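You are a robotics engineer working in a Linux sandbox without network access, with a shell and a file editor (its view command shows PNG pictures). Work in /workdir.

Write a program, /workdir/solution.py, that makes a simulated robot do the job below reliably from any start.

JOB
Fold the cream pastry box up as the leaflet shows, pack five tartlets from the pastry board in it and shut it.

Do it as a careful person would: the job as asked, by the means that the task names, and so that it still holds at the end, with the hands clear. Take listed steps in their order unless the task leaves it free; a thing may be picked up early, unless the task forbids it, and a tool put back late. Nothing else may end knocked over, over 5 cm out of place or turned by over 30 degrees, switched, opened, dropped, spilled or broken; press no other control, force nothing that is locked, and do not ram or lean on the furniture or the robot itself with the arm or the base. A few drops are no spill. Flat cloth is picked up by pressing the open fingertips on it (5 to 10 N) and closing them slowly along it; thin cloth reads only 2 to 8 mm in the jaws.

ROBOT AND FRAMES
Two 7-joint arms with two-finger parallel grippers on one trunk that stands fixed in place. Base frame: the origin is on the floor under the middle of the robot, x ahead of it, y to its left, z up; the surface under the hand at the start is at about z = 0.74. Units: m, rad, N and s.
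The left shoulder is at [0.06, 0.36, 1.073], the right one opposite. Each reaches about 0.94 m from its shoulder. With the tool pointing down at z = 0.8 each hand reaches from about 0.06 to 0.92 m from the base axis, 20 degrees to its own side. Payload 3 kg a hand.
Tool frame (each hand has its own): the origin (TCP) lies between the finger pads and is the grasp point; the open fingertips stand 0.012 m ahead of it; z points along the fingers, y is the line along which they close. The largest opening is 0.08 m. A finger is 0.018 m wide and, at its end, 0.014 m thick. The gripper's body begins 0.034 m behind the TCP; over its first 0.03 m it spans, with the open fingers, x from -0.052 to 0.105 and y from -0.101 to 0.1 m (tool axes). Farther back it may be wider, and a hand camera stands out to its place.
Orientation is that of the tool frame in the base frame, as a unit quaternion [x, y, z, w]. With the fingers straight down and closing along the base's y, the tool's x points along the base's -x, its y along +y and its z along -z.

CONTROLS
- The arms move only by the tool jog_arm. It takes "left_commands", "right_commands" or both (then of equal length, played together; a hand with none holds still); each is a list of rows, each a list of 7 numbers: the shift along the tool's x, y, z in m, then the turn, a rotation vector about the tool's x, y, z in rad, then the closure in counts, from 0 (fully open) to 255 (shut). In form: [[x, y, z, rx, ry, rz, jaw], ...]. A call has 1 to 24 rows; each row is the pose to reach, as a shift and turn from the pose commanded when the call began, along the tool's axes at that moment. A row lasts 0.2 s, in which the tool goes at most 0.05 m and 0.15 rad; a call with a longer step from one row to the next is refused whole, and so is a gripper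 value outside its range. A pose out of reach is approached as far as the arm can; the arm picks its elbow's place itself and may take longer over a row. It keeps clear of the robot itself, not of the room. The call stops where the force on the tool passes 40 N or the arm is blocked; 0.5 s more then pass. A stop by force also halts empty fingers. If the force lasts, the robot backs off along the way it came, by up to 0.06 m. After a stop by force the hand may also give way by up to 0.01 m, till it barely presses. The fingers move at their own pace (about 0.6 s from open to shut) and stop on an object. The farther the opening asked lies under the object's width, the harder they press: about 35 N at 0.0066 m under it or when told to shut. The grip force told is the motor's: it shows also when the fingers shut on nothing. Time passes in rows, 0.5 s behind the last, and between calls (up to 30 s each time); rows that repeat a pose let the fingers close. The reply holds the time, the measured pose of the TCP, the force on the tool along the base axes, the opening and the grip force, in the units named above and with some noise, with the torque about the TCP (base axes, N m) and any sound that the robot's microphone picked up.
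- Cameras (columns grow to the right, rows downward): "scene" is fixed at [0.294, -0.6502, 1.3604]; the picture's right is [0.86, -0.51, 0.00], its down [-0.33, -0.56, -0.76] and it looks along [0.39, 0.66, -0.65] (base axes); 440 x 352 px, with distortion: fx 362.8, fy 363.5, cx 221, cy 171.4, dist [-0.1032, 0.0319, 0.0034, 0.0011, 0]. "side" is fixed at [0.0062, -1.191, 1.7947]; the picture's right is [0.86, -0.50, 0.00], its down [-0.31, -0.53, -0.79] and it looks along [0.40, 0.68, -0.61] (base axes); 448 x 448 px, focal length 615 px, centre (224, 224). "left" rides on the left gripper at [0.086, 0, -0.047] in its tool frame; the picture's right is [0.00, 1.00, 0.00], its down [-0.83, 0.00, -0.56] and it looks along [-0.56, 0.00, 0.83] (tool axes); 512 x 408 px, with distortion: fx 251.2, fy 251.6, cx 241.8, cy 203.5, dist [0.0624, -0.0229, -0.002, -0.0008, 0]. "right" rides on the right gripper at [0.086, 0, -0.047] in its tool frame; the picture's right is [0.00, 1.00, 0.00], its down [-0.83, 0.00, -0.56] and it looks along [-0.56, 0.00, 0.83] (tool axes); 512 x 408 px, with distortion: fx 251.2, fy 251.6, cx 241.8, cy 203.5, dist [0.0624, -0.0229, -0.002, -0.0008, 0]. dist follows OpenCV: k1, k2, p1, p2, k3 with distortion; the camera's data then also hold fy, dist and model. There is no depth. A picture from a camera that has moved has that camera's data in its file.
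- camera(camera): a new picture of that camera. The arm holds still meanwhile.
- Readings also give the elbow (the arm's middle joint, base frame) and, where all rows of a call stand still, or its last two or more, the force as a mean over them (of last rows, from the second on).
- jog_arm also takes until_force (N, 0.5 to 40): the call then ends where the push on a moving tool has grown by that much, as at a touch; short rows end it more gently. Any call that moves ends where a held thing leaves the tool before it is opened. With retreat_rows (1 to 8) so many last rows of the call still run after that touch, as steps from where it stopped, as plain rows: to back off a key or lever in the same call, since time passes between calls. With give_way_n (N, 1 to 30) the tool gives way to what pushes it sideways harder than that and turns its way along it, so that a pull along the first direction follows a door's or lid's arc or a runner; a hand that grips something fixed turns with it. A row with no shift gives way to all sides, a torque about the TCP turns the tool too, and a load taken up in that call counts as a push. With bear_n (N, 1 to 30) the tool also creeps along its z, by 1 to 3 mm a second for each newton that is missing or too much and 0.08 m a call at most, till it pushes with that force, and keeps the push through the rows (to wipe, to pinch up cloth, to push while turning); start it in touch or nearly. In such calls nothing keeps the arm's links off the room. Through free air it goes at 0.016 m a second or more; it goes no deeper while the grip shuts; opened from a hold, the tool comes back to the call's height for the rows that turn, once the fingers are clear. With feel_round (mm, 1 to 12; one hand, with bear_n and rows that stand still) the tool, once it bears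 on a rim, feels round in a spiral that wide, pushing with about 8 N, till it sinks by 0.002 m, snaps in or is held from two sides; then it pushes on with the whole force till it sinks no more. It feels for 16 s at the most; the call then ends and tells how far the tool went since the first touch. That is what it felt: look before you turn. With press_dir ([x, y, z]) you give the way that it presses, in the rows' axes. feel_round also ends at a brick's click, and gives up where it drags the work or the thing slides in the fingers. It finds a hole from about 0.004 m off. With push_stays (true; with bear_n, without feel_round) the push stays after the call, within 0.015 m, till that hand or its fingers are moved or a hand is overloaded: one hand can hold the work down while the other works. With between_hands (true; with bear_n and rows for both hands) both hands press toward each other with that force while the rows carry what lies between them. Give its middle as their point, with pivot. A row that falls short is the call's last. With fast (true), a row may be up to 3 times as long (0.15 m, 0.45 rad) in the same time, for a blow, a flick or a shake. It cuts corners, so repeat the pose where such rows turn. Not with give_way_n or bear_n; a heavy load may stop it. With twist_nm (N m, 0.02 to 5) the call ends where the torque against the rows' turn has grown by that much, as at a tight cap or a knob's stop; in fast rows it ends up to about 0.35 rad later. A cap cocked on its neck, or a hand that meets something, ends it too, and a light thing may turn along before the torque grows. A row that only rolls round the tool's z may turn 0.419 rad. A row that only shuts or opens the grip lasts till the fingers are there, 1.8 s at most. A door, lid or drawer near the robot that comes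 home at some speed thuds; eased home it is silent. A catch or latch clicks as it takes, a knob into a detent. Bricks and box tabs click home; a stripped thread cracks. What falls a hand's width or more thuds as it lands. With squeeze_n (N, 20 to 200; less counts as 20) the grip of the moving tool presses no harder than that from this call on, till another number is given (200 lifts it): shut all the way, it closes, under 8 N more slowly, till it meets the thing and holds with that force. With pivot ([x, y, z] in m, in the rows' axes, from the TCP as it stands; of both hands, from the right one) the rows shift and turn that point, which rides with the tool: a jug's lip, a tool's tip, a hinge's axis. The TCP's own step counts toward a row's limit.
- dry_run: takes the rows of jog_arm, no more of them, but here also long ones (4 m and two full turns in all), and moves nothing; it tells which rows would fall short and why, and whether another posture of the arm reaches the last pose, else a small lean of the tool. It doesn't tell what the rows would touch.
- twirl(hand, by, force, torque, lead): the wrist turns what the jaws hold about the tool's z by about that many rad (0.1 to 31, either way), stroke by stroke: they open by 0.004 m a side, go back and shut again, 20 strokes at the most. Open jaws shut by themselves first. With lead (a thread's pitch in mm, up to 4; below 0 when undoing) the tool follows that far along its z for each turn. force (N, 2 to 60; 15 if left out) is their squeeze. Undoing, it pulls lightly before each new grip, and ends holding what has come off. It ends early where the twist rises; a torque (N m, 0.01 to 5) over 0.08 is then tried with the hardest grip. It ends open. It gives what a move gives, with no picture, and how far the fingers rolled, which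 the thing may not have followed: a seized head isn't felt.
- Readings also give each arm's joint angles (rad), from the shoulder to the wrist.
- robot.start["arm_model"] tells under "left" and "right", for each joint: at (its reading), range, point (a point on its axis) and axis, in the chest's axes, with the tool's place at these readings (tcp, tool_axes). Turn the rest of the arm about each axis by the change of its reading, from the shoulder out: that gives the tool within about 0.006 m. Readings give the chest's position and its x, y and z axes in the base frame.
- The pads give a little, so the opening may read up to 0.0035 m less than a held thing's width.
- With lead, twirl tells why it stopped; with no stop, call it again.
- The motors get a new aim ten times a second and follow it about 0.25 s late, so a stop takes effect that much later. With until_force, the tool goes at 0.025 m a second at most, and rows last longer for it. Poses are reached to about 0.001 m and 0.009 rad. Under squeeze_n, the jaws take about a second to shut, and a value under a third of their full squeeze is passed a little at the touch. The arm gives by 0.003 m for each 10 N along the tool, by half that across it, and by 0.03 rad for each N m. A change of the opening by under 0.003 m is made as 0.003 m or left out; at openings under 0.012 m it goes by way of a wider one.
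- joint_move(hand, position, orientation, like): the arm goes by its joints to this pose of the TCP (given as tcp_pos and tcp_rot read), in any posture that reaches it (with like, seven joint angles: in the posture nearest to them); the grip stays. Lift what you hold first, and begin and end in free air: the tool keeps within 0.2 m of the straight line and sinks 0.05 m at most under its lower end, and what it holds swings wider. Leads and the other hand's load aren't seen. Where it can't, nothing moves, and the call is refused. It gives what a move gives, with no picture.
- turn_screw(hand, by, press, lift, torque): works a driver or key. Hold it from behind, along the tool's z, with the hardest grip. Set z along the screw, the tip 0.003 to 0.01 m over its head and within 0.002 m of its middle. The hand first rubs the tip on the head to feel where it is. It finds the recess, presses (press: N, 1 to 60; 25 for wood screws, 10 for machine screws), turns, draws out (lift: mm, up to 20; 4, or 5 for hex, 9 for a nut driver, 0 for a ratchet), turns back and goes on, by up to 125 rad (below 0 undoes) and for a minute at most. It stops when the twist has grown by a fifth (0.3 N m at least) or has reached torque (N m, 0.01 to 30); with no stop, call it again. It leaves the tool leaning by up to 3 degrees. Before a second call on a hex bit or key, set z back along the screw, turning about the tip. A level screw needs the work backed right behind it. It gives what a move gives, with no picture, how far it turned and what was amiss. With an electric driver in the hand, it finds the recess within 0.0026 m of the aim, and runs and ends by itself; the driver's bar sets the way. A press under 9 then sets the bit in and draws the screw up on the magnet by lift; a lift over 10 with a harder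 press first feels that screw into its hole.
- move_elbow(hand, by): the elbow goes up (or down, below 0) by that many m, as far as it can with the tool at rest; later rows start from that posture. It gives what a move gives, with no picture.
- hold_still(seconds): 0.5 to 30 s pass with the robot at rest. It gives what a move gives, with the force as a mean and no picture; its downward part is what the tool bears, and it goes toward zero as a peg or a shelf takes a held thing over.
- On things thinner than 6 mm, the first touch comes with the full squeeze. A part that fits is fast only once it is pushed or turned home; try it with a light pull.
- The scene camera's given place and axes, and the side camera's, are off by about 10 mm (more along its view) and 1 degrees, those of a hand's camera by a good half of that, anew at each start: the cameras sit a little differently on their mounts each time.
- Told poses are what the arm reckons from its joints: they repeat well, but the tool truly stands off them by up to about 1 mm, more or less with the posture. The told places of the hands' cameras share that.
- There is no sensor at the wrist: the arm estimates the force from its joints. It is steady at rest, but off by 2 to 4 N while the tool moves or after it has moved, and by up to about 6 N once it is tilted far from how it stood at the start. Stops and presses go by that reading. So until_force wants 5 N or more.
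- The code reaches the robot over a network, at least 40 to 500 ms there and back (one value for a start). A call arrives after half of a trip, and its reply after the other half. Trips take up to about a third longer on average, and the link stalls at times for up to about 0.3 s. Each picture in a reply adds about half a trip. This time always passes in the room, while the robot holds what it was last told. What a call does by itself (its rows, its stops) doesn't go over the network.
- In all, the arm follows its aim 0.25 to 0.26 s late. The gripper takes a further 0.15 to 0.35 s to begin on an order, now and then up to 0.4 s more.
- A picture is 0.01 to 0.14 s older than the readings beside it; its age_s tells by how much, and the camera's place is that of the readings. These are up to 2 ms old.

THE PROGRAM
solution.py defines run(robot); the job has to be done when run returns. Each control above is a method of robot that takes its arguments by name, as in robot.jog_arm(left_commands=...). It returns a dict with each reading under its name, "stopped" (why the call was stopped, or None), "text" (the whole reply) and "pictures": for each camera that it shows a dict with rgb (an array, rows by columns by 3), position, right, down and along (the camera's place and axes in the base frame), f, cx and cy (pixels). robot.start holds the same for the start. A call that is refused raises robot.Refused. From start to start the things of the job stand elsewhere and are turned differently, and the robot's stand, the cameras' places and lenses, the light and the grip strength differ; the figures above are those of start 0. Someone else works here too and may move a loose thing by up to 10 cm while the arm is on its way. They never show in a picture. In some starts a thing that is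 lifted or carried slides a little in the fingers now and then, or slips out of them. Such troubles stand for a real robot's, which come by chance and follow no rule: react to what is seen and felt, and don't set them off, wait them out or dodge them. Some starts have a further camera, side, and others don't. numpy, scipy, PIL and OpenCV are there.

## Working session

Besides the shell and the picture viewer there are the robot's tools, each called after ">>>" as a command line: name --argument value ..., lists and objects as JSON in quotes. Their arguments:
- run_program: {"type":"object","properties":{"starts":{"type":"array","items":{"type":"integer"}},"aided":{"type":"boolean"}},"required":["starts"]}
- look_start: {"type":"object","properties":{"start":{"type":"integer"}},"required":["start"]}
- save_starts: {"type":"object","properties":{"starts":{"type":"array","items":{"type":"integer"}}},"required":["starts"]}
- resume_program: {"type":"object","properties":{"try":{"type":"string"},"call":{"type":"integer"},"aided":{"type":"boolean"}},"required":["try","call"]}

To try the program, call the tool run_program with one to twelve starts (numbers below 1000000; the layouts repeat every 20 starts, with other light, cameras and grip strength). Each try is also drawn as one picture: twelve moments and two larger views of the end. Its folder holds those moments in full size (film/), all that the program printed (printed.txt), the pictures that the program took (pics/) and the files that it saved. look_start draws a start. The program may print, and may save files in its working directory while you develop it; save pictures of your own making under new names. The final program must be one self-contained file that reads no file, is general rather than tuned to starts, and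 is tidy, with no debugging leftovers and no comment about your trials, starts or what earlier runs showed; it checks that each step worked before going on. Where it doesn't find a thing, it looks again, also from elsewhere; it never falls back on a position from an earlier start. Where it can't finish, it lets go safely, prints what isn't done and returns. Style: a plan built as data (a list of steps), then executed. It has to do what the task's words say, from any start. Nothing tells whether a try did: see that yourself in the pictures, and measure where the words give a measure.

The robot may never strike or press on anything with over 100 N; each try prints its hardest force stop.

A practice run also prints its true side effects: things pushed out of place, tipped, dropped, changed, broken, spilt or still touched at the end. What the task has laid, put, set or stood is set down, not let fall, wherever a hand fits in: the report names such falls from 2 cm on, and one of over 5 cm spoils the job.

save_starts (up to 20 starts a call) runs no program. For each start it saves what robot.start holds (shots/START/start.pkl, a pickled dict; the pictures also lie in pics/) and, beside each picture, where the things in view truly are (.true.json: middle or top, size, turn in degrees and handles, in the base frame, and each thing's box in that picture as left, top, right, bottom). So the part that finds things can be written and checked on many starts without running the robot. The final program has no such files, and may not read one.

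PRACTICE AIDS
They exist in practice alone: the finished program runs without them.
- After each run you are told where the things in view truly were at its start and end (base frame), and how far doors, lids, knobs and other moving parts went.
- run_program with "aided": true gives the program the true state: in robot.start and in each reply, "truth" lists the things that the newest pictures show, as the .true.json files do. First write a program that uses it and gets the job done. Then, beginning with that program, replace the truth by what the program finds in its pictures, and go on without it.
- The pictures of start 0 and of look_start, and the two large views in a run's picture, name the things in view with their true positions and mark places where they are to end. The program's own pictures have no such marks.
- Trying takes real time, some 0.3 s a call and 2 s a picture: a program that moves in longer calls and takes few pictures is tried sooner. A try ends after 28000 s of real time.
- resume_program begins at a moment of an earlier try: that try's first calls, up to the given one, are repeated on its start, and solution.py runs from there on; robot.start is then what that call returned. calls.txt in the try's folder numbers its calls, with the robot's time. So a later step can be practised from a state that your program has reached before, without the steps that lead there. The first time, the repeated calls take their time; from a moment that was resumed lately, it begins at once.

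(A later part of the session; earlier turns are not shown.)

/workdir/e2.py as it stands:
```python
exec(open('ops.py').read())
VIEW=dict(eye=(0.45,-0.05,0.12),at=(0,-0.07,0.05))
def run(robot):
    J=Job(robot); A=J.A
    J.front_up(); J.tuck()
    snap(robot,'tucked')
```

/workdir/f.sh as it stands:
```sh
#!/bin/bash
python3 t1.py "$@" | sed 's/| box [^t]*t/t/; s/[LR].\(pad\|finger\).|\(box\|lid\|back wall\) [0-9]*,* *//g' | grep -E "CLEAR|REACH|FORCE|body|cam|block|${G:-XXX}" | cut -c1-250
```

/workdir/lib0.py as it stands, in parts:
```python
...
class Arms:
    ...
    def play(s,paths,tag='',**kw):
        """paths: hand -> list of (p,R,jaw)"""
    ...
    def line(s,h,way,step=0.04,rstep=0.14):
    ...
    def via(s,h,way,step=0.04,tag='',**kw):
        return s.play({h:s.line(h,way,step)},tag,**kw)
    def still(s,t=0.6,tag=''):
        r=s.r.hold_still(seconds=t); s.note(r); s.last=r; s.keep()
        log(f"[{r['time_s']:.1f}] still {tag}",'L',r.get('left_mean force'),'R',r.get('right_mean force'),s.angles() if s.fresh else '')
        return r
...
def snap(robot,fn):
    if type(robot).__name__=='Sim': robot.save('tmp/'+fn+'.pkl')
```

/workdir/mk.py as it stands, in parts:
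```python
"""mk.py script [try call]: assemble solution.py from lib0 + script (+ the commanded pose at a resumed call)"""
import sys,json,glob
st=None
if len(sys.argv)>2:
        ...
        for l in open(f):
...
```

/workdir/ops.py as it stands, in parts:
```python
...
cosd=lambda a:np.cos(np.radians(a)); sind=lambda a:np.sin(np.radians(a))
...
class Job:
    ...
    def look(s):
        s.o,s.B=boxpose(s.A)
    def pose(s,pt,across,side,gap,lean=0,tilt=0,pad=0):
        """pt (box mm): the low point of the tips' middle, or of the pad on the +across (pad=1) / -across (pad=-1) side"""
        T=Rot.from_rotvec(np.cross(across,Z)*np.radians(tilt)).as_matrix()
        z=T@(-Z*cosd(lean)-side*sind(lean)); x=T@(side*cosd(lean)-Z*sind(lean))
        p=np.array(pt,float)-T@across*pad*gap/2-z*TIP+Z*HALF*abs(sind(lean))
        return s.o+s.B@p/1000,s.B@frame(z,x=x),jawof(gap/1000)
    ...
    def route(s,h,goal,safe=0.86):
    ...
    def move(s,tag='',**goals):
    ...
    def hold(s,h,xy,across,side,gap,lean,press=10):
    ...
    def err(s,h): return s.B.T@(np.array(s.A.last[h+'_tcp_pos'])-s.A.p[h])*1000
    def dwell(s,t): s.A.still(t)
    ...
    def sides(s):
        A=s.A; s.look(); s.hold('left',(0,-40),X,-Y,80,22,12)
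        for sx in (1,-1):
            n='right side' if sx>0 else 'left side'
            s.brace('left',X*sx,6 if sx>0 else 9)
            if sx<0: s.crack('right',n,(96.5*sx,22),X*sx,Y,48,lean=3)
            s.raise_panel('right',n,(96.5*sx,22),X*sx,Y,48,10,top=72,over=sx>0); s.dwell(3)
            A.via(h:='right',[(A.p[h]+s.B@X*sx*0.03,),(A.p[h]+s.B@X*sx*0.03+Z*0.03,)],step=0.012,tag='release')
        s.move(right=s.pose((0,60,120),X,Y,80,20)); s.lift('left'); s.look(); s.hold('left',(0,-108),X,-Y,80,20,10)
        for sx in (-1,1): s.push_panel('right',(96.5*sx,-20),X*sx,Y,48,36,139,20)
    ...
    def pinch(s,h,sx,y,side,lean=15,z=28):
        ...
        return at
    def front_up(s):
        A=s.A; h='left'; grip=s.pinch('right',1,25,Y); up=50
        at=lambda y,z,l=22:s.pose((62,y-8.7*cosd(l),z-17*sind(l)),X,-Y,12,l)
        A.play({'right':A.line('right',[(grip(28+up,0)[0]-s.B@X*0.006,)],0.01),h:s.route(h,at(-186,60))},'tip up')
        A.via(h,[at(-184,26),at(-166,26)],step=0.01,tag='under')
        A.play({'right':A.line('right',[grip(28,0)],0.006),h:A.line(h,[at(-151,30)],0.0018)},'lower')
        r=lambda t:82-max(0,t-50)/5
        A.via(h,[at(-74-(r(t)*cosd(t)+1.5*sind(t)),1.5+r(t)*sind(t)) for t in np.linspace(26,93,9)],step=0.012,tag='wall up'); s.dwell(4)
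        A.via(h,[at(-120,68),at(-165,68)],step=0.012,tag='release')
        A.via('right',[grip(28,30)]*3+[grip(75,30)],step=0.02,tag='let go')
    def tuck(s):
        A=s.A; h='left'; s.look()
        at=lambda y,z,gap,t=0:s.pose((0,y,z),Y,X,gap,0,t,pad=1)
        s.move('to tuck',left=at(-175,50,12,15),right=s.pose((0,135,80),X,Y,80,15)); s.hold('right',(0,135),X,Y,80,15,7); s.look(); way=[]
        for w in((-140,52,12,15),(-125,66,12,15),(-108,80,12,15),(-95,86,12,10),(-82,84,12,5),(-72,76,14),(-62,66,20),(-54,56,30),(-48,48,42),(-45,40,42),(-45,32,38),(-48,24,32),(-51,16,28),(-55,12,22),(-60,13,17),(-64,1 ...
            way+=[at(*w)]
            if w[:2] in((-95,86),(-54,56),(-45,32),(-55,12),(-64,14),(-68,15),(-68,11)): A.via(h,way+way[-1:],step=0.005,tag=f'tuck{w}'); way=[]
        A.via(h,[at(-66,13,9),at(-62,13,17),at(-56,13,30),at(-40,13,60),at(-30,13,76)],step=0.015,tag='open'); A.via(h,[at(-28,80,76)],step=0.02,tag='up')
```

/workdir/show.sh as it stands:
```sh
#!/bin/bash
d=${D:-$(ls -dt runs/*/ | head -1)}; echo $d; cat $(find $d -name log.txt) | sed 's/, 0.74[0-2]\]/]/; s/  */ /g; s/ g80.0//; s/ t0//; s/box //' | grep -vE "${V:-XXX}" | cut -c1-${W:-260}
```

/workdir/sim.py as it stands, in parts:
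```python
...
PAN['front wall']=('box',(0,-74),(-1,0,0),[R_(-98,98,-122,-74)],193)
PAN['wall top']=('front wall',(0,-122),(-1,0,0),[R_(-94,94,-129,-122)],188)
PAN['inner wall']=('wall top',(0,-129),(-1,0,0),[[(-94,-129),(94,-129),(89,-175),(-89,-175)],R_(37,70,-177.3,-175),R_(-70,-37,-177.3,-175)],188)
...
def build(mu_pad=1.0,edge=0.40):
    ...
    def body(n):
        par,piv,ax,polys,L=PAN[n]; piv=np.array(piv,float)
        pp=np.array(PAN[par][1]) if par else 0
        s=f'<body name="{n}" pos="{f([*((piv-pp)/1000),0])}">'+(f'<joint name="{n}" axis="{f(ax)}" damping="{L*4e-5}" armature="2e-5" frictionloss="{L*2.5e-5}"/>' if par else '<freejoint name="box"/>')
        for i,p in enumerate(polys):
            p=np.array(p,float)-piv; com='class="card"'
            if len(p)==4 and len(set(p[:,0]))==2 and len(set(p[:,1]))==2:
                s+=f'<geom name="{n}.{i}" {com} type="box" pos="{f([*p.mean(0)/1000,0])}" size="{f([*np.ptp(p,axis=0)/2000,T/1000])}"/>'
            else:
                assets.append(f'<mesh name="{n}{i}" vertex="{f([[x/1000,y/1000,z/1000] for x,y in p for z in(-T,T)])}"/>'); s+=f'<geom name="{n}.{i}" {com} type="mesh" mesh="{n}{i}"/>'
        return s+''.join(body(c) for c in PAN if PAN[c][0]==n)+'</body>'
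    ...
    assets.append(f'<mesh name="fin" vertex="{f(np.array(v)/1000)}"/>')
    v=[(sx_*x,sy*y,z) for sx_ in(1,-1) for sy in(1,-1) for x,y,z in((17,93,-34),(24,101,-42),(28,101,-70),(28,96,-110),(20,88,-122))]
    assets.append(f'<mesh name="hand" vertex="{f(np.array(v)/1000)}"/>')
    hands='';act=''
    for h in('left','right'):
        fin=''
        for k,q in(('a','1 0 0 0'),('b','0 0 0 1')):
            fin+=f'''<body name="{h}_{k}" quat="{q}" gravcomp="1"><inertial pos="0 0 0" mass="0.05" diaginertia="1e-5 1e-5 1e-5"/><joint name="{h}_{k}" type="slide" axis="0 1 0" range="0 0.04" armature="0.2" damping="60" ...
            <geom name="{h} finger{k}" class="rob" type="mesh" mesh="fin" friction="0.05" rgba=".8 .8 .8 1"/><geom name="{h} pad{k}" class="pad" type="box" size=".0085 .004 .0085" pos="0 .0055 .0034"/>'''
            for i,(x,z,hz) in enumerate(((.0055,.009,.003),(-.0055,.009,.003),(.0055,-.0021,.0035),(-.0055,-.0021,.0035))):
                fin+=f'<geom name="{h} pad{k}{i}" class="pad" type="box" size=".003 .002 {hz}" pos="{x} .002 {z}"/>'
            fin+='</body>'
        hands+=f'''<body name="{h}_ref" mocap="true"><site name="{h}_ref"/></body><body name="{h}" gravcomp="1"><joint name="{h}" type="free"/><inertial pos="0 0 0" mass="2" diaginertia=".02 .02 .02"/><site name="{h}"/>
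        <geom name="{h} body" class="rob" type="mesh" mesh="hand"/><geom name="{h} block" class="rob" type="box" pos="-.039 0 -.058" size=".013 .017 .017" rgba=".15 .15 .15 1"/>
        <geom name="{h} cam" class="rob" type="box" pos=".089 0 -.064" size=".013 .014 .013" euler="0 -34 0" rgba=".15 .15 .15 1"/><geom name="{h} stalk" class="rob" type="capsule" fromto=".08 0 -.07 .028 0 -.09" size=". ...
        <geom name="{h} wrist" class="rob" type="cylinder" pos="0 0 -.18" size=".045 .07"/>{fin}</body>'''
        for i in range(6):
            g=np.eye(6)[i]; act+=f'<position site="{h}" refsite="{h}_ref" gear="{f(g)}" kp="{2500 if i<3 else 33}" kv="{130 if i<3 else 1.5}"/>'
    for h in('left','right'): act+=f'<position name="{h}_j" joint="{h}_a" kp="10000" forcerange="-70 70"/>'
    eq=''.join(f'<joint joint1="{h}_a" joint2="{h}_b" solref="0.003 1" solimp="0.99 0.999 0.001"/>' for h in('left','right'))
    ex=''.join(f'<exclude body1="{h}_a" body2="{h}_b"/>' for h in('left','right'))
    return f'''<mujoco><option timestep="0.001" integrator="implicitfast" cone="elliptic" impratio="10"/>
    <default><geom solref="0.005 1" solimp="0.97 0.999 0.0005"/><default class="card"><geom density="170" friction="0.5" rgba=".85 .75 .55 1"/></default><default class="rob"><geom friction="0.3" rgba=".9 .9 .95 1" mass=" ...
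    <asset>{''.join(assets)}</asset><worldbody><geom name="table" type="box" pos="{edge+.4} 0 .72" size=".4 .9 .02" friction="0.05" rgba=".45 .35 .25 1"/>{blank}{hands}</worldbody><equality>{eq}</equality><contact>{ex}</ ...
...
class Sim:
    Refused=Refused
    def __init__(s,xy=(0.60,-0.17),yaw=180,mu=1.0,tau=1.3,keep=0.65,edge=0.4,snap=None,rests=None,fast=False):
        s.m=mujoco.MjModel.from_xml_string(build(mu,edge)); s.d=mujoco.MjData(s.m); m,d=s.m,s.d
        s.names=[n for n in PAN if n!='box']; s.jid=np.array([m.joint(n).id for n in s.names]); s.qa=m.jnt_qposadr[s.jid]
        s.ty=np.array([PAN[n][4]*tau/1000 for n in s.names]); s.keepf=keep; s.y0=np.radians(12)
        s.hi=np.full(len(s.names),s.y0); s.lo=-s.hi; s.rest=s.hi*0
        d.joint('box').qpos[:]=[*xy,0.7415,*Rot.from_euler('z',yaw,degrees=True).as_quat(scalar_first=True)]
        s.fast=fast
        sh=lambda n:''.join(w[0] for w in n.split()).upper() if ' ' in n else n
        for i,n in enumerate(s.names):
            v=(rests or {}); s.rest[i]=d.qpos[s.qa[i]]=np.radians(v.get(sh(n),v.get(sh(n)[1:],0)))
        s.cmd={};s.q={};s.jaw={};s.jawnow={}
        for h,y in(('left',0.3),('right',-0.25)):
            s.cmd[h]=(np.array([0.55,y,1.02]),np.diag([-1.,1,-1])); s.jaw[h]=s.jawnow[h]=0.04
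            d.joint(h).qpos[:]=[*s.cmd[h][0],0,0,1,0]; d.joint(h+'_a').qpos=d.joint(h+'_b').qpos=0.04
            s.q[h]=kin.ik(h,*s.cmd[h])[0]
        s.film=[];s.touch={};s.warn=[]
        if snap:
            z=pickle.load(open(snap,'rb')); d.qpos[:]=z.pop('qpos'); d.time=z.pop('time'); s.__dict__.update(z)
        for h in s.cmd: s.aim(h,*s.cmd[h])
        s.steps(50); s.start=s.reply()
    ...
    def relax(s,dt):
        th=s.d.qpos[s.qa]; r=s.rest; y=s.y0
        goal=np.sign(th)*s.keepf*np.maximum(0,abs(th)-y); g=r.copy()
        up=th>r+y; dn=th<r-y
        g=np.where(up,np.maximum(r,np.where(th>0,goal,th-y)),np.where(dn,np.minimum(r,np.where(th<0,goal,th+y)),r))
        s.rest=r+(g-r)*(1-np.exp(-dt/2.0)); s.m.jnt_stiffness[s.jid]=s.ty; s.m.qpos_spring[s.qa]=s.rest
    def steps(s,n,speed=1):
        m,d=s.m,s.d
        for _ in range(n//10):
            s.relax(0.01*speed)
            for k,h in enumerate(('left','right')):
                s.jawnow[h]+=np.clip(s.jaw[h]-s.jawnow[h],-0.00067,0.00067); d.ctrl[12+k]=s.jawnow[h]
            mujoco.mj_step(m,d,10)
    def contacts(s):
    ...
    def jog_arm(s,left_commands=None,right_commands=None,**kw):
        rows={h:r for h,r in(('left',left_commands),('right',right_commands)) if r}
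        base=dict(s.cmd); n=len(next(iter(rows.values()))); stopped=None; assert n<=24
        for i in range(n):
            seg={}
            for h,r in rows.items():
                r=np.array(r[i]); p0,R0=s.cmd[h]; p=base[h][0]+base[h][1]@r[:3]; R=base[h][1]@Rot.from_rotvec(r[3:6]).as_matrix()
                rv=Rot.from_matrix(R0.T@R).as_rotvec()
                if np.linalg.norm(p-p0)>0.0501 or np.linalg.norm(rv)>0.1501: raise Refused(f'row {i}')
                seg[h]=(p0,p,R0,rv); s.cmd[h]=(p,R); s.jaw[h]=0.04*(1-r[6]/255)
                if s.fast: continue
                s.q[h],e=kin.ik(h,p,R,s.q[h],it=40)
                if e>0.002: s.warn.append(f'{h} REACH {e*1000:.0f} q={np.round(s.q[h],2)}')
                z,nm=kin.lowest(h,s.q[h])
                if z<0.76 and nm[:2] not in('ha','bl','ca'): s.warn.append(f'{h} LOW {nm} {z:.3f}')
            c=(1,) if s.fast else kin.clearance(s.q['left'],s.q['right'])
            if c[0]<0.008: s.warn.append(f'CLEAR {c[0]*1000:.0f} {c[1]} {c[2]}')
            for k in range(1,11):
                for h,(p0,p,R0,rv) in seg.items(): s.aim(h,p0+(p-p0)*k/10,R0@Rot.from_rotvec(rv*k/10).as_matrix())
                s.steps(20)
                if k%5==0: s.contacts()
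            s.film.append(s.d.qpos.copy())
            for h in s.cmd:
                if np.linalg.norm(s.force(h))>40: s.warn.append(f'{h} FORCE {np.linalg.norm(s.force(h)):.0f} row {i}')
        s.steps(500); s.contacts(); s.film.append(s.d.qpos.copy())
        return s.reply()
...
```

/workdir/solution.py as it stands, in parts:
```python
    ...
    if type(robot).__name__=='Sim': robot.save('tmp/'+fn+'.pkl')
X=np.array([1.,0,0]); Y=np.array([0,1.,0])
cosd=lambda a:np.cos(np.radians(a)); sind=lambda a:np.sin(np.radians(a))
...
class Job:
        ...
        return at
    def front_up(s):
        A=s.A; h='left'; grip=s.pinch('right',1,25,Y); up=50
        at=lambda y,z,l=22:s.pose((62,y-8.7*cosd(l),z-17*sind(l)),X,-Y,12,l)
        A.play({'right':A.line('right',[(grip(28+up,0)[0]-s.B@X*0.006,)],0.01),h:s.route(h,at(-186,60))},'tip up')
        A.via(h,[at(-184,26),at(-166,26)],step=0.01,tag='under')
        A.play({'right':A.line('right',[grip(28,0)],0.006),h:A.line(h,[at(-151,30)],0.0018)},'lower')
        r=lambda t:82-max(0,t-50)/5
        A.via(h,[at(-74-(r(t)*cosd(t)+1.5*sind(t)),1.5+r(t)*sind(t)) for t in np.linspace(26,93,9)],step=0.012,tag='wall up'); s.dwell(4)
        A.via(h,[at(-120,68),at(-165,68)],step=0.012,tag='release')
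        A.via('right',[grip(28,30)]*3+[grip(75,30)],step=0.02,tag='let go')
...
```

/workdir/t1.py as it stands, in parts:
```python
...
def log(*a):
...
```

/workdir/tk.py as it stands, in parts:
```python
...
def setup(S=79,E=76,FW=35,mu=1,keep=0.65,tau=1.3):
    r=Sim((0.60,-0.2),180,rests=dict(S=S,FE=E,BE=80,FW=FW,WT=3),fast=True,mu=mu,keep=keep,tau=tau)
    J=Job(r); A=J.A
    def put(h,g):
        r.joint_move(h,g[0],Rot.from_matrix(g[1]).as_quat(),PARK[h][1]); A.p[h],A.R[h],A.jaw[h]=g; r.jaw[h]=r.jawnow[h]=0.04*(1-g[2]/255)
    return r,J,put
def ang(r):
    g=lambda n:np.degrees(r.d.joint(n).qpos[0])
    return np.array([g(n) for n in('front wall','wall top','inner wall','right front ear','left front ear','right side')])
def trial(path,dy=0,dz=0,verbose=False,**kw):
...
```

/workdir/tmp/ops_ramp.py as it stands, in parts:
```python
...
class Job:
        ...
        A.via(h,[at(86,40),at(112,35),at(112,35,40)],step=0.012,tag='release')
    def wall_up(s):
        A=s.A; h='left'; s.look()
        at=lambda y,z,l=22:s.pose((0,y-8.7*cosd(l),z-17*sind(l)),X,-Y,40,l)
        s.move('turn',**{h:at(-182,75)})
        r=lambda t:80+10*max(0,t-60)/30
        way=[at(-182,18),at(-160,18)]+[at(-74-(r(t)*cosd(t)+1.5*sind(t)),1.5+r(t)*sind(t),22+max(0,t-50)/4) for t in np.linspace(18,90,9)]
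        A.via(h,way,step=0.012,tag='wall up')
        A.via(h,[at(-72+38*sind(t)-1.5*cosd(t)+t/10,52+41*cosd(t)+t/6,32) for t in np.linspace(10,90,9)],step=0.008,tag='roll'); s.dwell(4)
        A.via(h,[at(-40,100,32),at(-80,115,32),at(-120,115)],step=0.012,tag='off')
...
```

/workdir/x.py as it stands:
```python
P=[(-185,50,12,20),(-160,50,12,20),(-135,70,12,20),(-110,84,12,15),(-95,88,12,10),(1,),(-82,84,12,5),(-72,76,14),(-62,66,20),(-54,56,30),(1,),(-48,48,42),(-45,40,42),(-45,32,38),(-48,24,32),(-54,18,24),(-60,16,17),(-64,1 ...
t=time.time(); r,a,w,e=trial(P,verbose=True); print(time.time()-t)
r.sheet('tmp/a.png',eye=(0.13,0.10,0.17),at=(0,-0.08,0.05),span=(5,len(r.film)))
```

```bash
cd /workdir
python3 - <<'E'
s=open('sim.py').read()
s=s.replace("s.m.jnt_stiffness[s.jid]=s.ty; s.m.qpos_spring[s.qa]=s.rest","e=th-s.rest; c=np.clip(e,-y,y); c=c+s.hard*(e-c)\n        s.m.jnt_stiffness[s.jid]=s.ty/y; s.m.qpos_spring[s.qa]=th-c")
s=s.replace("mu=1.0,tau=1.3,","mu=1.0,tau=1.0,hard=0.06,").replace("s.fast=fast","s.fast=fast; s.hard=hard")
s=s.replace("""        for _ in range(n//10):
            s.relax(0.01*speed)""","""        for _ in range(n//5):
            s.relax(0.005*speed)""").replace("-0.00067,0.00067","-0.00033,0.00033").replace("mujoco.mj_step(m,d,10)","mujoco.mj_step(m,d,5)")
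s=s.replace('''rgba=".9 .9 .95 1" mass="0"/>''','''rgba=".9 .9 .95 1" mass="0"/>''').replace('mesh="fin" friction="0.05"','mesh="fin" friction="{mu_pad}"')
open('sim.py','w').write(s)
t=open('tk.py').read().replace('tau=1.3','tau=1.0,hard=0.06').replace('tau=tau)','tau=tau,hard=hard)'); open('tk.py','w').write(t)
old=open('runs/036_start0/solution.py').read()
open('x.py','w').write(old[old.index('X=np.array([1.,0,0])'):])
print(old[old.index('    def wall_up') if '    def wall_up' in old else old.index('    def front_up'):][:1500]); print(old[old.index('def run'):])
E
G="under|lower|wall up" ./f.sh e2.py "S=79 FE=74 BE=82 X=0.528" | sed 's/[LR]BE=[0-9]* //g' | cut -c1-220;  G=. ./f.sh x.py "S=78 FE=74 BE=82 X=0.528 FW=16 WT=7" | sed 's/[LR]BE=[0-9]* //g' | cut -c1-200 | head -16
```

```text
    def wall_up(s):
        A=s.A; h='left'; s.look()
        at=lambda y,z,l=22:s.pose((0,y-8.7*cosd(l),z-17*sind(l)),X,-Y,40,l)
        s.move('turn',**{h:at(-182,75)})
        r=lambda t:80+10*max(0,t-60)/30
        way=[at(-182,18),at(-160,18)]+[at(-74-(r(t)*cosd(t)+1.5*sind(t)),1.5+r(t)*sind(t),22+max(0,t-50)/4) for t in np.linspace(18,90,9)]
        A.via(h,way,step=0.012,tag='wall up')
        A.via(h,[at(-72+38*sind(t)-1.5*cosd(t)+t/10,52+41*cosd(t)+t/6,32) for t in np.linspace(10,90,9)],step=0.008,tag='roll'); s.dwell(4)
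        A.via(h,[at(-40,100,32),at(-80,115,32),at(-120,115)],step=0.012,tag='off')
    def tuck(s):
        A=s.A; h='left'; s.lift('right'); s.move(right=s.pose((0,125,100),X,Y,80,15)); s.look(); s.hold('right',(0,125),X,Y,80,15,7); s.look()
        at=lambda y,z,yo:s.pose((0,y,z),Y,X,y-yo,0,0,pad=1)
        s.move('to tuck',**{h:at(-135,100,-145)})
        A.via(h,[at(-130,80,-140),at(-95,82,-115),at(-70,78,-100),at(-52,66,-96),at(-42,54,-92)],step=0.008,tag='over')
        for w in((-40,42,-86),(-42,32,-80),(-47,22,-77),(-54,14,-76),(-60,12,-76),(-64,12,-75.5),(-66,12,-75)):
            A.via(h,[at(*w)]*2,step=0.004,tag=f'tuck{w}')

VIEW=dict(eye=(0.45,-0.05,0.12),at=(0,-0.07,0.05))
def run(robot):
    J=Job(robot); A=J.A
    J.wall_up()
    snap(robot,'frontup')
    J.tuck()

def run(robot):
    J=Job(robot); A=J.A
    J.wall_up()
    snap(robot,'frontup')
    J.tuck()

[8.5] under l: F[ 1.5 5.3 -0.8] g12.3 t13 BW=-2 FW=4 IW=2 LFE=74 LS=79 lid=-1 RFE=74 RS=77 WT=2 {R.pada|right side 8, R.padb|right side 7, L.fingera|inner wall 6}
[10.7] lower r: F[-0.8 -9.8 1.6] g3.5 l: F[1.5 8.4 1.8] g12.3 t0 FW=12 IW=11 LFE=74 LS=79 RFE=74 RS=88 WT=16 {R.pada|right side 10, R.padb|right side 9, L.fingera|inner wall 8}
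[13.0] wall up l: F[-0.3 3.7 4.2] g12.1 t0 FW=84 IW=5 LFE=88 LS=77 RFE=89 RS=86 WT=8 {R.pada|right side 12, R.padb|right side 11, L.fingera|inner wall 6, L.fingerb|inner wall 4, L.padb|inner wall 5}
[34.3] tuck(-45, 32, 38) l: F[ 0.6 22.4 54. ] g33.8 t0 FW=91 IW=25 LFE=110 LS=84 RFE=110 RS=84 WT=62 left FORCE 46 row 3 ..4.. left FORCE 46 row 3 left FORCE 60 row 6 {L.fingerb|inner wall 38, L.padb|inner wall 26}
[36.0] tuck(-55, 12, 22) l: F[ 0.  1.7 93.1] g22.3 t0 FW=90 IW=12 LFE=109 LS=91 RFE=109 RS=91 WT=87 left FORCE 65 row 0 ..6.. left FORCE 65 row 0 left FORCE 93 row 5 {L.fingerb|inner wall 48, L.padb|inner wall 78, }
[37.1] tuck(-64, 14, 12) l: F[ -0.3 -13.1 88.2] g16.9 t0 FW=89 IW=14 LFE=107 LS=91 RFE=107 RS=91 WT=87 left FORCE 91 row 0 ..3.. left FORCE 91 row 0 left FORCE 89 row 2 {L.fingerb|inner wall 13, L.padb|inner wall 80, L.p
[38.2] tuck(-68, 15, 5) l: F[ -0.3 -11.7 85.6] g16.3 t0 FW=89 IW=15 LFE=104 LS=91 RFE=104 RS=91 WT=88 left FORCE 87 row 0 ..3.. left FORCE 87 row 0 left FORCE 87 row 2 {L.pada|front wall 21, L.fingerb|inner wall 11, L.pa
[39.0] tuck(-68, 11, 5) l: F[-0.3 -9.9 95.3] g16.0 t0 FW=88 IW=15 LFE=103 LS=91 RFE=103 RS=91 WT=89 left FORCE 96 row 0 left FORCE 96 row 1 {L.pada|front wall 21, L.fingerb|inner wall 10, L.padb|inner wall 89, }
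[40.5] open l: F[-0.1 -3.8 3.4] g76.8 t0 FW=86 IW=44 LFE=90 LS=89 RFE=90 RS=89 WT=81 left FORCE 91 row 0 ..5.. left FORCE 91 row 0 left FORCE 94 row 4 {L.pada|front wall 11, L.fingerb|inner wall 9, L.padb|inner wall 85, 
[41.8] up l: F[ 0. 0. -0.] g76.0 t0 FW=50 IW=11 LFE=79 LS=79 RFE=79 RS=79 WT=48 {L.padb|inner wall 5, L.body|inner wall 5}
state restored
[1.4] turn l: F[-0. -0. 0.] g40.0 t0 FW=16 LFE=74 LS=78 RFE=74 RS=78 WT=7 {}
[6.8] wall up l: F[ 0.  0.1 -0.3] g40.0 t10 BW=2 FW=18 IW=1 LFE=74 LS=78 lid=2 LF=1 RFE=74 RS=78 WT=8 {L.fingera|inner wall 0}
[7.5] wall up l: F[ 0.  0.1 -0.3] g40.0 t10 BW=2 FW=18 IW=1 LFE=74 LS=78 lid=2 LF=1 RFE=74 RS=78 WT=8 {}
[9.9] roll l: F[-0.  0.2 -0.3] g40.0 t7 BW=3 FW=18 IW=1 LFE=74 LS=78 lid=2 LF=1 RFE=74 RS=78 WT=8 {}
[10.5] still L [-0.0, 0.1, -0.3] R [0.0, 0.0, 0.0] box [0.528, -0.337, 0.758] 180.0 t7 BW=3 FW=18 IW=1 LFE=74 LS=78 lid=2 LF=1 RFE=74 RS=78 WT=8
[13.4] off l: F[-0. -0. -0.] g40.0 t0 FW=16 LFE=74 LS=78 RFE=74 RS=78 WT=7 {}
[14.5] lift r: F[ 0. 0. -0.] g80.0 t0 FW=16 LFE=74 LS=78 RFE=74 RS=78 WT=7 {}
[16.0] r: F[-0. 0. 0.] g80.0 t0 FW=16 LFE=74 LS=78 RFE=74 RS=78 WT=7 {}
[17.9] to hold r: F[-0. -0. 0.] g80.0 t0 FW=16 LFE=74 LS=78 RFE=74 RS=78 WT=7 {}
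[19.5] hold r: F[-0.  0.1 17.1] g80.0 t0 FW=16 LFE=74 LS=78 RFE=74 RS=78 WT=7 {}
[22.6] to tuck l: F[-0. -0. 0.] g10.0 t0 FW=16 LFE=74 LS=78 RFE=74 RS=78 WT=7 {}
[26.1] over l: F[-0. 0. 0.] g50.0 t0 FW=16 LFE=74 LS=78 RFE=74 RS=78 WT=7 {}
[27.6] tuck(-40, 42, -86) l: F[-0. -0. -0.] g46.0 t0 FW=16 LFE=74 LS=78 RFE=74 RS=78 WT=7 {}
[28.9] tuck(-42, 32, -80) l: F[-0. -0. -0.] g38.0 t0 FW=16 LFE=74 LS=78 RFE=74 RS=78 WT=7 {}
[30.2] tuck(-47, 22, -77) l: F[ 0. 0. -0.] g30.0 t0 FW=16 LFE=74 LS=78 RFE=74 RS=78 WT=7 {}
```

```bash
cd /workdir && cat > x.py <<'E'
exec(open('ops.py').read())
def run(robot):
    s=Job(robot); A=s.A; h='left'
    if type(robot).__name__=='Sim': s.hold('right',(0,36),X,Y,80,2,10)
    at=lambda y,z,l=22:s.pose((0,y-8.7*cosd(l),z-17*sind(l)),X,-Y,40,l)
    def rep(t): log('Q',t,[round(A.parts[n]['now'],1) for n in('front wall','wall top','inner wall','right front ear','left front ear','right side','left side')],np.round(s.err(h),1)[1:],A.last['left_ft_force'][1:])
    s.move('turn',**{h:at(-182,75)}); A.via(h,[at(-182,18),at(-163,20)],step=0.012); rep(0)
    on=lambda t:at(-74-(86*cosd(t)+1.5*sind(t)),1.5+86*sind(t))
    for t in(20,26,32,40,50,60,-1,55,50,45,40,35,40,45,50,55,60,70,80,-1,70,60,50,40):
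        if t<0: A.still(5); A.via(h,[(A.p[h],)])
        else: A.via(h,[on(t)],step=0.006)
        rep(t)
E
G=^Q ./f.sh x.py "S=78 FE=73 BE=82 X=0.528 FW=16 WT=7" > tmp/m.txt; python3 mk.py x.py 035_start0 103
```

```text
state at 250.1 for 250.1
```

>>> resume_program --try "035_start0" --call 103 --aided true

```text
start 0: the program ran to its end; ended at 293 s after 28 calls; force stops 0; side effects: tart box is still touched; tart box inner is still touched; picture: runs/039_start0/film.png
truly, at the start (base frame, m): cream pastry box middle [0.665, -0.058, 0.741], turned 169.0 degrees; tartlet middle [0.637, 0.191, 0.761], turned -83.0 degrees; cream pastry box inside top [0.665, -0.059, 0.743], turned 169.0 degrees; tartlet middle [0.717, 0.164, 0.761], turned -58.0 degrees; tartlet middle [0.557, 0.217, 0.761], turned -108.0 degrees; tartlet middle [0.702, 0.253, 0.761], turned -8.0 degrees; tartlet middle [0.622, 0.28, 0.761], turned -33.0 degrees; cream pastry box back wall middle [0.646, -0.154, 0.741], turned to -0.0 degrees (shut 90.0, open 0.0); cream pastry box right back ear middle [0.528, -0.131, 0.741], turned to 0.0 degrees (shut 90.0, open 0.0); cream pastry box right lid wing middle [0.52, -0.228, 0.741], turned to 0.0 degrees (shut 90.0, open 0.0); cream pastry box lid middle [0.629, -0.246, 0.741], turned to 0.0 degrees (shut 90.0, open 0.0); cream pastry box right side middle [0.546, -0.035, 0.741], turned to 0.0 degrees (shut 90.0, open 0.0); cream pastry box lid flap middle [0.612, -0.333, 0.741], turned to 0.0 degrees (shut 90.0, open 0.0); cream pastry box left back ear middle [0.765, -0.176, 0.741], turned to 0.0 degrees (shut 90.0, open 0.0); cream pastry box left lid wing middle [0.736, -0.269, 0.741], turned to 0.0 degrees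 (shut 90.0, open 0.0); cream pastry box left side middle [0.783, -0.081, 0.741], turned to 0.0 degrees (shut 90.0, open 0.0)
truly, at the end (base frame, m): cream pastry box middle [0.53, -0.203, 0.741], turned -177.0 degrees; cream pastry box inside top [0.53, -0.204, 0.743], turned -177.0 degrees; tartlet middle [0.717, 0.164, 0.761], turned -58.0 degrees; cream pastry box inner wall middle [0.524, -0.072, 0.796], turned to 1.4 degrees (shut 90.0, open 0.0); cream pastry box wall top middle [0.525, -0.09, 0.775], turned to 7.9 degrees (shut 90.0, open 0.0); cream pastry box back wall middle [0.534, -0.301, 0.741], turned to 0.0 degrees (shut 90.0, open 0.0); cream pastry box front wall middle [0.525, -0.11, 0.757], turned to 40.3 degrees (shut 90.0, open 0.0); cream pastry box left back ear middle [0.61, -0.274, 0.772], turned to 80.4 degrees (shut 90.0, open 0.0); cream pastry box right back ear middle [0.456, -0.279, 0.772], turned to 84.7 degrees (shut 90.0, open 0.0); cream pastry box left front ear middle [0.602, -0.121, 0.772], turned to 76.1 degrees (shut 90.0, open 0.0); cream pastry box left side middle [0.633, -0.198, 0.765], turned to 74.4 degrees (shut 90.0, open 0.0); cream pastry box right front ear middle [0.451, -0.13, 0.773], turned to 79.2 degrees (shut 90.0, open 0.0); cream pastry box right side middle [0.427, -0.207, 0.765], turned to 74.0 degrees (shut 90.0, open 0.0); cream pastry box lid middle [0.539, -0.394, 0.741], turned to -0.0 degrees (shut 90.0, open 0.0); cream pastry box left lid wing middle [0.649, -0.392, 0.742], turned to 0.0 degrees (shut 90.0, open 0.0); cream pastry box right lid wing middle [0.429, -0.402, 0.742], turned to 0.0 degrees (shut 90.0, open 0.0)
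truly, parts that move: cream pastry box back wall turns from 90 (shut) to 0 (open) degrees: -0 at the start, -0 to -0 on the way, 0 at the end; cream pastry box right back ear turns from 90 (shut) to 0 (open) degrees: 0 at the start, 0 to 84.7 on the way, 84.7 at the end; cream pastry box right lid wing turns from 90 (shut) to 0 (open) degrees: 0 at the start, 0 to 0 on the way, 0 at the end; cream pastry box lid turns from 90 (shut) to 0 (open) degrees: 0 at the start, 0 to 0 on the way, -0 at the end; cream pastry box right side turns from 90 (shut) to 0 (open) degrees: 0 at the start, 0 to 76.7 on the way, 74 at the end; cream pastry box lid flap turns from 90 (shut) to 0 (open) degrees: 0 at the start, 0 to 0 on the way, 0 at the end; cream pastry box left back ear turns from 90 (shut) to 0 (open) degrees: 0 at the start, 0 to 80.4 on the way, 80.4 at the end; cream pastry box left lid wing turns from 90 (shut) to 0 (open) degrees: 0 at the start, 0 to 0 on the way, 0 at the end
```

```bash
cd /workdir && ./show.sh | grep ^Q > tmp/r.txt; paste -d'|' tmp/r.txt <(cut -d' ' -f3- tmp/m.txt) | tr -d ','
```

```text
Q 0 [16.6 6.9 0.5 70.3 76.1 76.7 78.2] [0.1 0.8] [2.7 -1.1]|[15.4 8.3 1.1 73.0 73.0 78.0 78.0] [-2.6 1. ] [6.7 2.4]
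Q 20 [22.0 9.5 2.5 70.3 76.1 76.7 78.2] [-1.5 0.6] [4.7 1.4]|[18.6 13.1 5.6 73.0 73.0 78.0 78.0] [-3.5 1.6] [8.9 4.1]
Q 26 [26.5 10.0 2.9 70.3 76.1 76.7 78.2] [-0.4 -0. ] [2.8 0.1]|[23.2 13.7 6.0 73.0 73.0 78.0 78.0] [-2.1 0.8] [5.1 1.9]
Q 32 [30.9 10.4 3.2 70.3 76.1 76.7 78.2] [-0.3 -0.2] [0.1 0.0]|[27.5 14.4 6.5 73.0 73.0 78.0 78.0] [-1. -0.1] [2.6 -0.3]
Q 40 [36.1 11.9 4.6 70.3 76.1 76.7 78.2] [-0.2 0.5] [1.1 0.5]|[34.8 13.7 5.8 73.0 73.0 78.0 78.0] [-0.4 -0.7] [1.1 -1.7]
Q 50 [42.4 13.7 6.1 71.6 76.1 75.5 78.2] [-0.6 -0.4] [0.8 -0.6]|[42.6 14.0 6.0 74.1 74.1 77.1 77.1] [-0.5 -0.8] [1.2 -2.0]
Q 60 [51.6 13.7 6.1 75.4 77.5 74.3 77.2] [-0.3 0.1] [2.5 1.3]|[50.8 14.0 6.0 76.8 76.8 75.7 75.7] [-0.5 -0.9] [1.4 -2.4]
Q -1 [51.7 13.6 6.1 75.4 77.5 74.3 77.2] [-0.3 -0. ] [2.3 1.4]|[50.9 14.0 6.0 76.9 76.9 75.9 75.9] [-0.5 -0.8] [1.4 -2.2]
Q 55 [48.3 12.3 5.1 75.4 76.2 74.3 77.2] [-0.2 0.1] [2.1 1.7]|[46.5 14.1 6.2 75.8 75.8 76.9 76.9] [-0.6 -0.7] [1.5 -1.6]
Q 50 [44.6 11.6 4.6 75.4 76.2 74.3 77.2] [-0.3 -0. ] [0.6 1.3]|[42.3 14.2 6.3 74.6 74.6 77.8 77.8] [-0.7 -0.4] [1.8 -1.0]
Q 45 [41.2 11.1 4.2 75.4 76.2 74.3 77.2] [0.2 0.5] [1.9 -0.3]|[38.0 14.3 6.5 73.0 73.0 78.0 78.0] [-0.9 -0.2] [2.2 -0.4]
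Q 40 [38.1 10.3 3.5 75.4 76.2 74.3 77.2] [0.7 0.2] [0.4 1.3]|[34.5 13.6 5.9 73.0 73.0 78.0 78.0] [-1.2 0.3] [2.9 0.7]
Q 35 [34.4 9.4 2.8 75.4 76.2 74.3 77.2] [-0.5 0.1] [2.5 0.8]|[31.6 12.5 4.9 73.0 73.0 78.0 78.0] [-1.5 0.6] [3.7 1.7]
Q 40 [38.7 9.4 2.7 75.4 76.2 74.3 77.2] [0.1 0.3] [0.5 -1.1]|[35.0 13.3 5.5 73.0 73.0 78.0 78.0] [-0.9 -0. ] [2.2 -0.1]
Q 45 [42.7 9.9 2.8 75.4 76.2 74.3 77.2] [0.3 0.3] [1.3 -0.5]|[38.7 13.7 5.9 73.0 73.0 78.0 78.0] [-0.6 -0.6] [1.4 -1.3]
Q 50 [46.0 10.7 3.5 75.4 76.2 74.3 77.2] [0.1 0.4] [3.8 -0.6]|[42.8 13.8 5.9 74.1 74.1 77.1 77.1] [-0.5 -0.7] [1.1 -1.9]
Q 55 [49.2 11.4 4.1 75.4 76.3 74.3 77.0] [-0.4 -0.4] [1.5 -0.7]|[46.7 14.0 6.0 75.3 75.3 76.3 76.3] [-0.5 -0.8] [1.2 -2.1]
Q 60 [53.7 11.8 4.4 76.3 77.7 74.2 76.2] [ 0.2 -0.2] [1.9 -0.3]|[50.8 14.0 6.0 76.8 76.8 75.7 75.7] [-0.5 -0.9] [1.4 -2.2]
Q 70 [63.6 11.8 4.4 80.4 80.8 74.0 74.8] [0.2 0.6] [1.6 1.7]|[60.6 13.9 5.6 80.3 80.3 75.0 75.0] [-1. -0.6] [2.5 -1.3]
Q 80 [73.7 11.8 4.4 84.1 84.3 74.0 74.5] [0.2 0.5] [2.1 1.0]|[70.0 14.4 6.1 83.6 83.6 74.8 74.8] [-1.1 -0.1] [2.9 -0.2]
Q -1 [73.7 11.8 4.4 84.1 84.2 74.0 74.5] [0.1 0.4] [2.0 1.1]|[70.1 14.2 5.9 83.7 83.7 75.1 75.1] [-1.1 -0. ] [2.9 -0.1]
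Q 70 [64.1 10.8 3.8 80.6 80.8 74.0 74.5] [-0.3 0.1] [1.1 1.4]|[60.8 13.5 5.4 81.0 81.0 76.2 76.2] [-1. -0.4] [2.4 -1.0]
Q 60 [55.1 9.6 2.9 79.2 77.1 74.0 74.4] [-0.5 0.1] [-0.8 -0.5]|[51.0 13.7 5.9 78.3 78.3 77.7 77.7] [-0.5 -0.6] [1.4 -1.6]
Q 50 [47.4 8.8 2.3 79.2 76.1 74.0 74.4] [-0.1 -0.1] [-1.2 -0.5]|[44.6 11.8 4.2 75.7 75.7 77.8 77.8] [-0.7 0.1] [1.8 0.3]
Q 40 [40.3 7.9 1.4 79.2 76.1 74.0 74.4] [0.3 0.2] [0.8 0.9]|[39.8 8.7 1.5 73.4 73.4 77.9 77.9] [-0.5 0.2] [1.1 0.5]
```

```bash
cd /workdir
python3 - <<'E'
s=open('sim.py').read()
a=s.index("e=th-s.rest; c=np.clip"); b=s.index("    def steps")
s=s[:a]+"""s.hi=np.maximum(s.hi,th); s.lo=np.minimum(s.lo,th)
        s.m.jnt_stiffness[s.jid]=s.ty/np.maximum(y,np.maximum(s.hi-s.rest,np.where(s.rest>0,0,s.rest-s.lo)))*(1+s.hard*np.maximum(0,abs(th)-y)); s.m.qpos_spring[s.qa]=s.rest
"""+s[b:]
s=s.replace("tau=1.0,hard=0.06","tau=1.2,hard=0.0").replace('frictionloss="{L*2.5e-5}"','frictionloss="{L*7e-5}"')
s=s.replace("        s.cmd={};s.q={};","        s.hi=np.maximum(s.hi,s.rest/keep+s.y0)\n        s.cmd={};s.q={};")
open('sim.py','w').write(s)
t=open('tk.py').read().replace('tau=1.0,hard=0.06','tau=1.2,hard=0.0'); open('tk.py','w').write(t)
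E
G=^Q ./f.sh x.py "S=78 FE=73 BE=82 X=0.528 FW=16 WT=7" > tmp/m.txt;  paste -d'|' <(cut -d' ' -f2-5 tmp/r.txt) <(cut -d' ' -f3- tmp/m.txt) | tr -d ',' | awk 'NR%2==1'; G="under|lower|wall up" ./f.sh e2.py "S=79 FE=74 BE=82 X=0.528" | sed 's/[LR]BE=[0-9]* //g' | cut -c1-220 | head -4
```

```text
0 [16.6 6.9 0.5|[15.2 8.6 1.0 73.0 73.0 78.1 78.1] [-2.7 1. ] [6.9 2.5]
26 [26.5 10.0 2.9|[24.1 13.4 4.4 73.0 73.0 78.1 78.1] [-2.2 1. ] [5.6 2.4]
40 [36.1 11.9 4.6|[34.6 14.6 5.1 73.0 73.0 78.1 78.1] [-0.4 -0.7] [1.1 -1.9]
60 [51.6 13.7 6.1|[50.6 15.0 5.2 76.6 76.6 75.6 75.6] [-0.6 -0.9] [1.5 -2.2]
55 [48.3 12.3 5.1|[46.9 14.5 5.0 75.7 75.7 76.6 76.6] [-0.7 -0.5] [1.6 -1.2]
45 [41.2 11.1 4.2|[39.9 13.1 4.1 73.6 73.6 78.0 78.0] [-1.  0.2] [2.4 0.6]
35 [34.4 9.4 2.8|[33.7 11.1 2.8 73.0 73.0 78.1 78.1] [-1.  0.4] [2.7 1.2]
45 [42.7 9.9 2.8|[40.7 12.4 3.6 73.5 73.5 77.6 77.6] [-0.4 -0.4] [1.0 -1.0]
55 [49.2 11.4 4.1|[47.2 14.2 4.8 75.5 75.5 76.2 76.2] [-0.5 -0.8] [1.1 -2.0]
70 [63.6 11.8 4.4|[60.7 14.4 4.7 80.2 80.2 74.7 74.7] [-1. -0.6] [2.5 -1.3]
-1 [73.7 11.8 4.4|[70.3 14.8 4.9 83.7 83.7 74.7 74.7] [-1.1 -0. ] [2.8 -0.1]
60 [55.1 9.6 2.9|[53.6 11.6 3.1 78.9 78.9 77.0 77.0] [-0.4 -0.1] [1.1 -0.4]
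40 [40.3 7.9 1.4|[40.6 8.1 0.7 73.9 73.9 78.0 78.0] [-0.3 0.1] [0.7 0.3]
[8.5] under l: F[ 1.5 5.6 -0.9] g12.3 t14 BW=-1 FW=3 IW=2 LFE=74 LS=79 lid=-1 RFE=74 RS=77 WT=2 {R.pada|right side 8, R.padb|right side 7, L.fingera|inner wall 6}
[10.7] lower r: F[ -1.1 -10.8  1.5] g3.6 l: F[1.5 9.7 1.9] g12.3 t0 FW=15 IW=10 LFE=74 LS=79 RFE=74 RS=88 WT=11 {R.pada|right side 10, R.padb|right side 9, L.fingera|inner wall 9}
[13.0] wall up l: F[-0.3 3.3 3. ] g12.1 t0 FW=86 IW=3 LFE=89 LS=76 RFE=90 RS=89 WT=5 {R.pada|right side 12, R.padb|right side 10, L.fingera|inner wall 8, L.fingerb|inner wall 5, L.padb|inner wall 4}
[34.3] tuck(-45, 32, 38) l: F[ 0.1 23.9 53.5] g33.7 t0 FW=92 IW=19 LFE=117 LS=83 RFE=117 RS=83 WT=66 left FORCE 41 row 2 ..5.. left FORCE 41 row 2 left FORCE 61 row 6 {L.fingerb|inner wall 59, L.padb|inner wall 1}
```

```bash
cd /workdir && python3 - <<'E'
s=open('sim.py').read()
s=s.replace("s.jaw[h]=0.04*(1-r[6]/255)","s.jaw[h]=0.04*(1-r[6]/255) if r[6]<254.5 else -0.0055")
open('sim.py','w').write(s)
s=open('ops.py').read()
a=s.index('    def front_up'); b=s.index('    def tuck')
s=s[:a]+'''    def front_up(s):
        A=s.A; h='left'; grip=s.pinch('right',1,25,Y); up=50
        at=lambda y,z,l=22:s.pose((62,y-8.7*cosd(l),z-17*sind(l)),X,-Y,12,l)
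        A.play({'right':A.line('right',[(grip(28+up,0)[0]-s.B@X*0.006,)],0.01),h:s.route(h,at(-188,60))},'tip up')
        A.via(h,[at(-186,26),at(-170.5,26)],step=0.01,tag='under')
        A.play({'right':A.line('right',[grip(28,0)],0.00625),h:[at(-170.5+13*(k/8)**1.6,26+k/2) for k in range(1,9)]},'lower')
        r=lambda t:89-t/18
        for ts in((24,28),(32,36),(42,48),(56,64),(72,80)):
            A.via(h,[at(-74-(r(t)*cosd(t)+1.5*sind(t)),1.5+r(t)*sind(t)) for t in ts],step=0.012,tag='wall up')
        s.dwell(3)
        A.via(h,[at(-130,68),at(-175,68)],step=0.012,tag='release')
        A.via('right',[grip(28,30)]*3+[grip(75,30)],step=0.02,tag='let go')
    def chain(s,f,w,i,r):
        """point r along the inner wall, and its direction"""
        p=np.array([-74,1.5])
        for L,a in((48,f),(7,f+w),(r,f+w+i)): p=p+L*np.array([-cosd(a),sind(a)])
        return p,f+w+i
    def roll(s):
        A=s.A; h='left'; s.look()
        def at(f,w,i,gap=0,r=28,off=0):
            p,a=s.chain(f,w,i,r); p=p+off*np.array([sind(a),cosd(a)])
            return s.pose((0,*p),Y,X,gap,0,90-a)
        s.move('to roll',left=at(70,0,0,80,66,-15),right=s.pose((0,140,80),X,Y,80,15)); s.hold('right',(0,140),X,Y,80,15,7); s.look()
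        A.via(h,[at(70,0,0,80,8,-15),at(70,0,0,60,18,-8),at(70,0,0,30,28),at(70,0,0,12)]+[at(70,0,0)]*3,step=0.012,tag='take')
        A.via(h,[at(70-25*k,55*k,40*k) for k in np.linspace(0,1,12)],step=0.008,tag='roll'); s.dwell(4)
        A.via(h,[at(45,45,30),at(45,35,20),at(45,35,20,30),at(45,35,20,50),at(45,35,20,50,70)],step=0.012,tag='off')
'''+s[b:]
open('ops.py','w').write(s)
E
cat > e2.py <<'E'
exec(open('ops.py').read())
VIEW=dict(eye=(0.45,-0.05,0.12),at=(0,-0.07,0.05))
def run(robot):
    J=Job(robot); A=J.A
    J.front_up(); J.roll()
    snap(robot,'rolled')
E
sed -i "s/tilt=0,pad=0):/tilt=0,pad=0):/" ops.py; G=. ./f.sh e2.py "S=78 FE=74 BE=82 X=0.528" | sed 's/[LR]BE=[0-9]* //g' | cut -c1-220 | tail -18
```

```text
[6.8] tip up r: F[ 0.1 0. -0.4] g2.8 l: F[0. 0. 0.] g12.0 t13 LFE=74 LLW=1 LS=78 RFE=74 RS=77 {R.pada|right side 35, R.padb|right side 35}
[8.5] under l: F[ 0.6 3. -0.3] g12.1 t13 LFE=74 LLW=1 LS=78 RFE=74 RS=77 {R.pada|right side 35, R.padb|right side 35, L.fingera|inner wall 3}
[10.7] lower r: F[-0.4 -6.3 2.4] g2.9 l: F[-0.  6.2 -0.8] g12.0 t0 FW=13 IW=10 LFE=74 LS=78 RFE=74 RS=88 WT=12 {R.pada|right side 35, R.padb|right side 35, L.fingera|inner wall 7}
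[11.6] wall up l: F[ 0.6 5. -1. ] g12.1 t1 BW=1 FW=15 IW=11 LFE=74 LS=78 RFE=75 RS=88 WT=18 {R.pada|right side 36, R.padb|right side 35, L.fingera|inner wall 6}
[12.5] wall up l: F[ 0.4 4.5 -1. ] g12.0 t2 BW=2 FW=17 IW=11 LFE=74 LS=78 RFE=76 RS=88 WT=25 {R.pada|right side 36, R.padb|right side 35, L.fingera|inner wall 5, L.fingerb|inner wall 2}
[13.4] wall up l: F[ 0.3 4.3 -0.9] g11.9 t2 BW=2 FW=23 IW=10 LFE=74 LS=78 RFE=77 RS=87 WT=32 {R.pada|right side 36, R.padb|right side 35, L.fingera|inner wall 1, L.fingerb|inner wall 5}
[14.3] wall up l: F[-1.6 3.7 1. ] g12.3 t1 FW=48 IW=6 LFE=76 LS=76 RFE=87 RS=90 WT=24 {R.pada|right side 36, R.padb|right side 36, L.fingerb|inner wall 4, L.padb|inner wall 3}
[15.2] wall up l: F[-1.9 3.4 2.2] g12.4 t0 FW=64 IW=6 LFE=82 LS=75 RFE=89 RS=90 WT=24 {R.pada|right side 34, R.padb|right side 36, L.fingerb|inner wall 0, L.padb|inner wall 4}
[15.8] still L [-1.4, 3.3, 1.9] R [1.9, -3.1, -0.3] box [0.529, -0.206] 179.0 t0 FW=65 IW=6 LFE=82 LS=75 RFE=89 RS=90 WT=23
[17.9] release l: F[-0. -0. -0.] g12.0 t0 FW=30 LFE=74 LS=78 RFE=86 RS=90 WT=8 {R.pada|right side 35, R.padb|right side 36, L.padb|inner wall 4, L.fingerb|inner wall 2, L.fingera|inner wall 1}
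[19.7] let go r: F[-0. -0. -0.] g30.0 t0 FW=30 LFE=74 LS=78 RFE=74 RS=78 WT=8 {R.pada|right side 2, R.padb|right side 2}
[23.0] to roll l: F[ 0. -0. 0.] g80.0 r: F[ 0. -0. -0.] g80.0 t0 FW=30 LFE=74 LS=78 RFE=74 RS=78 WT=8 {}
[24.5] to hold r: F[ 0. -0. 0.] g80.0 t0 FW=30 LFE=74 LS=78 RFE=74 RS=78 WT=8 {}
[26.0] hold r: F[ 0.  0.1 17.1] g80.0 t0 FW=30 LFE=74 LS=78 RFE=74 RS=78 WT=8 {}
[29.1] take l: F[0. 3.6 7.1] g-3.1 t0 FW=33 IW=15 LFE=74 LS=78 RFE=74 RS=78 WT=51 {L.fingera|inner wall 11, L.pada|inner wall 4}
[32.0] roll l: F[0. 0.2 0.1] g-3.2 t0 FW=27 IW=2 LFE=74 LS=78 RFE=74 RS=78 WT=24 left REACH 50 q=[ 1.04 1.53 -0.43 0.5 -0.11 2.03 0.84] {L.fingera|inner wall 8, }
[32.6] still L [0.0, 0.2, 0.1] R [0.0, -0.6, 17.1] box [0.53, -0.204] 179.7 t0 FW=27 IW=2 LFE=74 LS=78 RFE=74 RS=78 WT=24
[35.5] off l: F[ 0. 0. -0.] g50.0 t0 FW=27 IW=2 LFE=74 LS=78 RFE=74 RS=78 WT=24 {}
```

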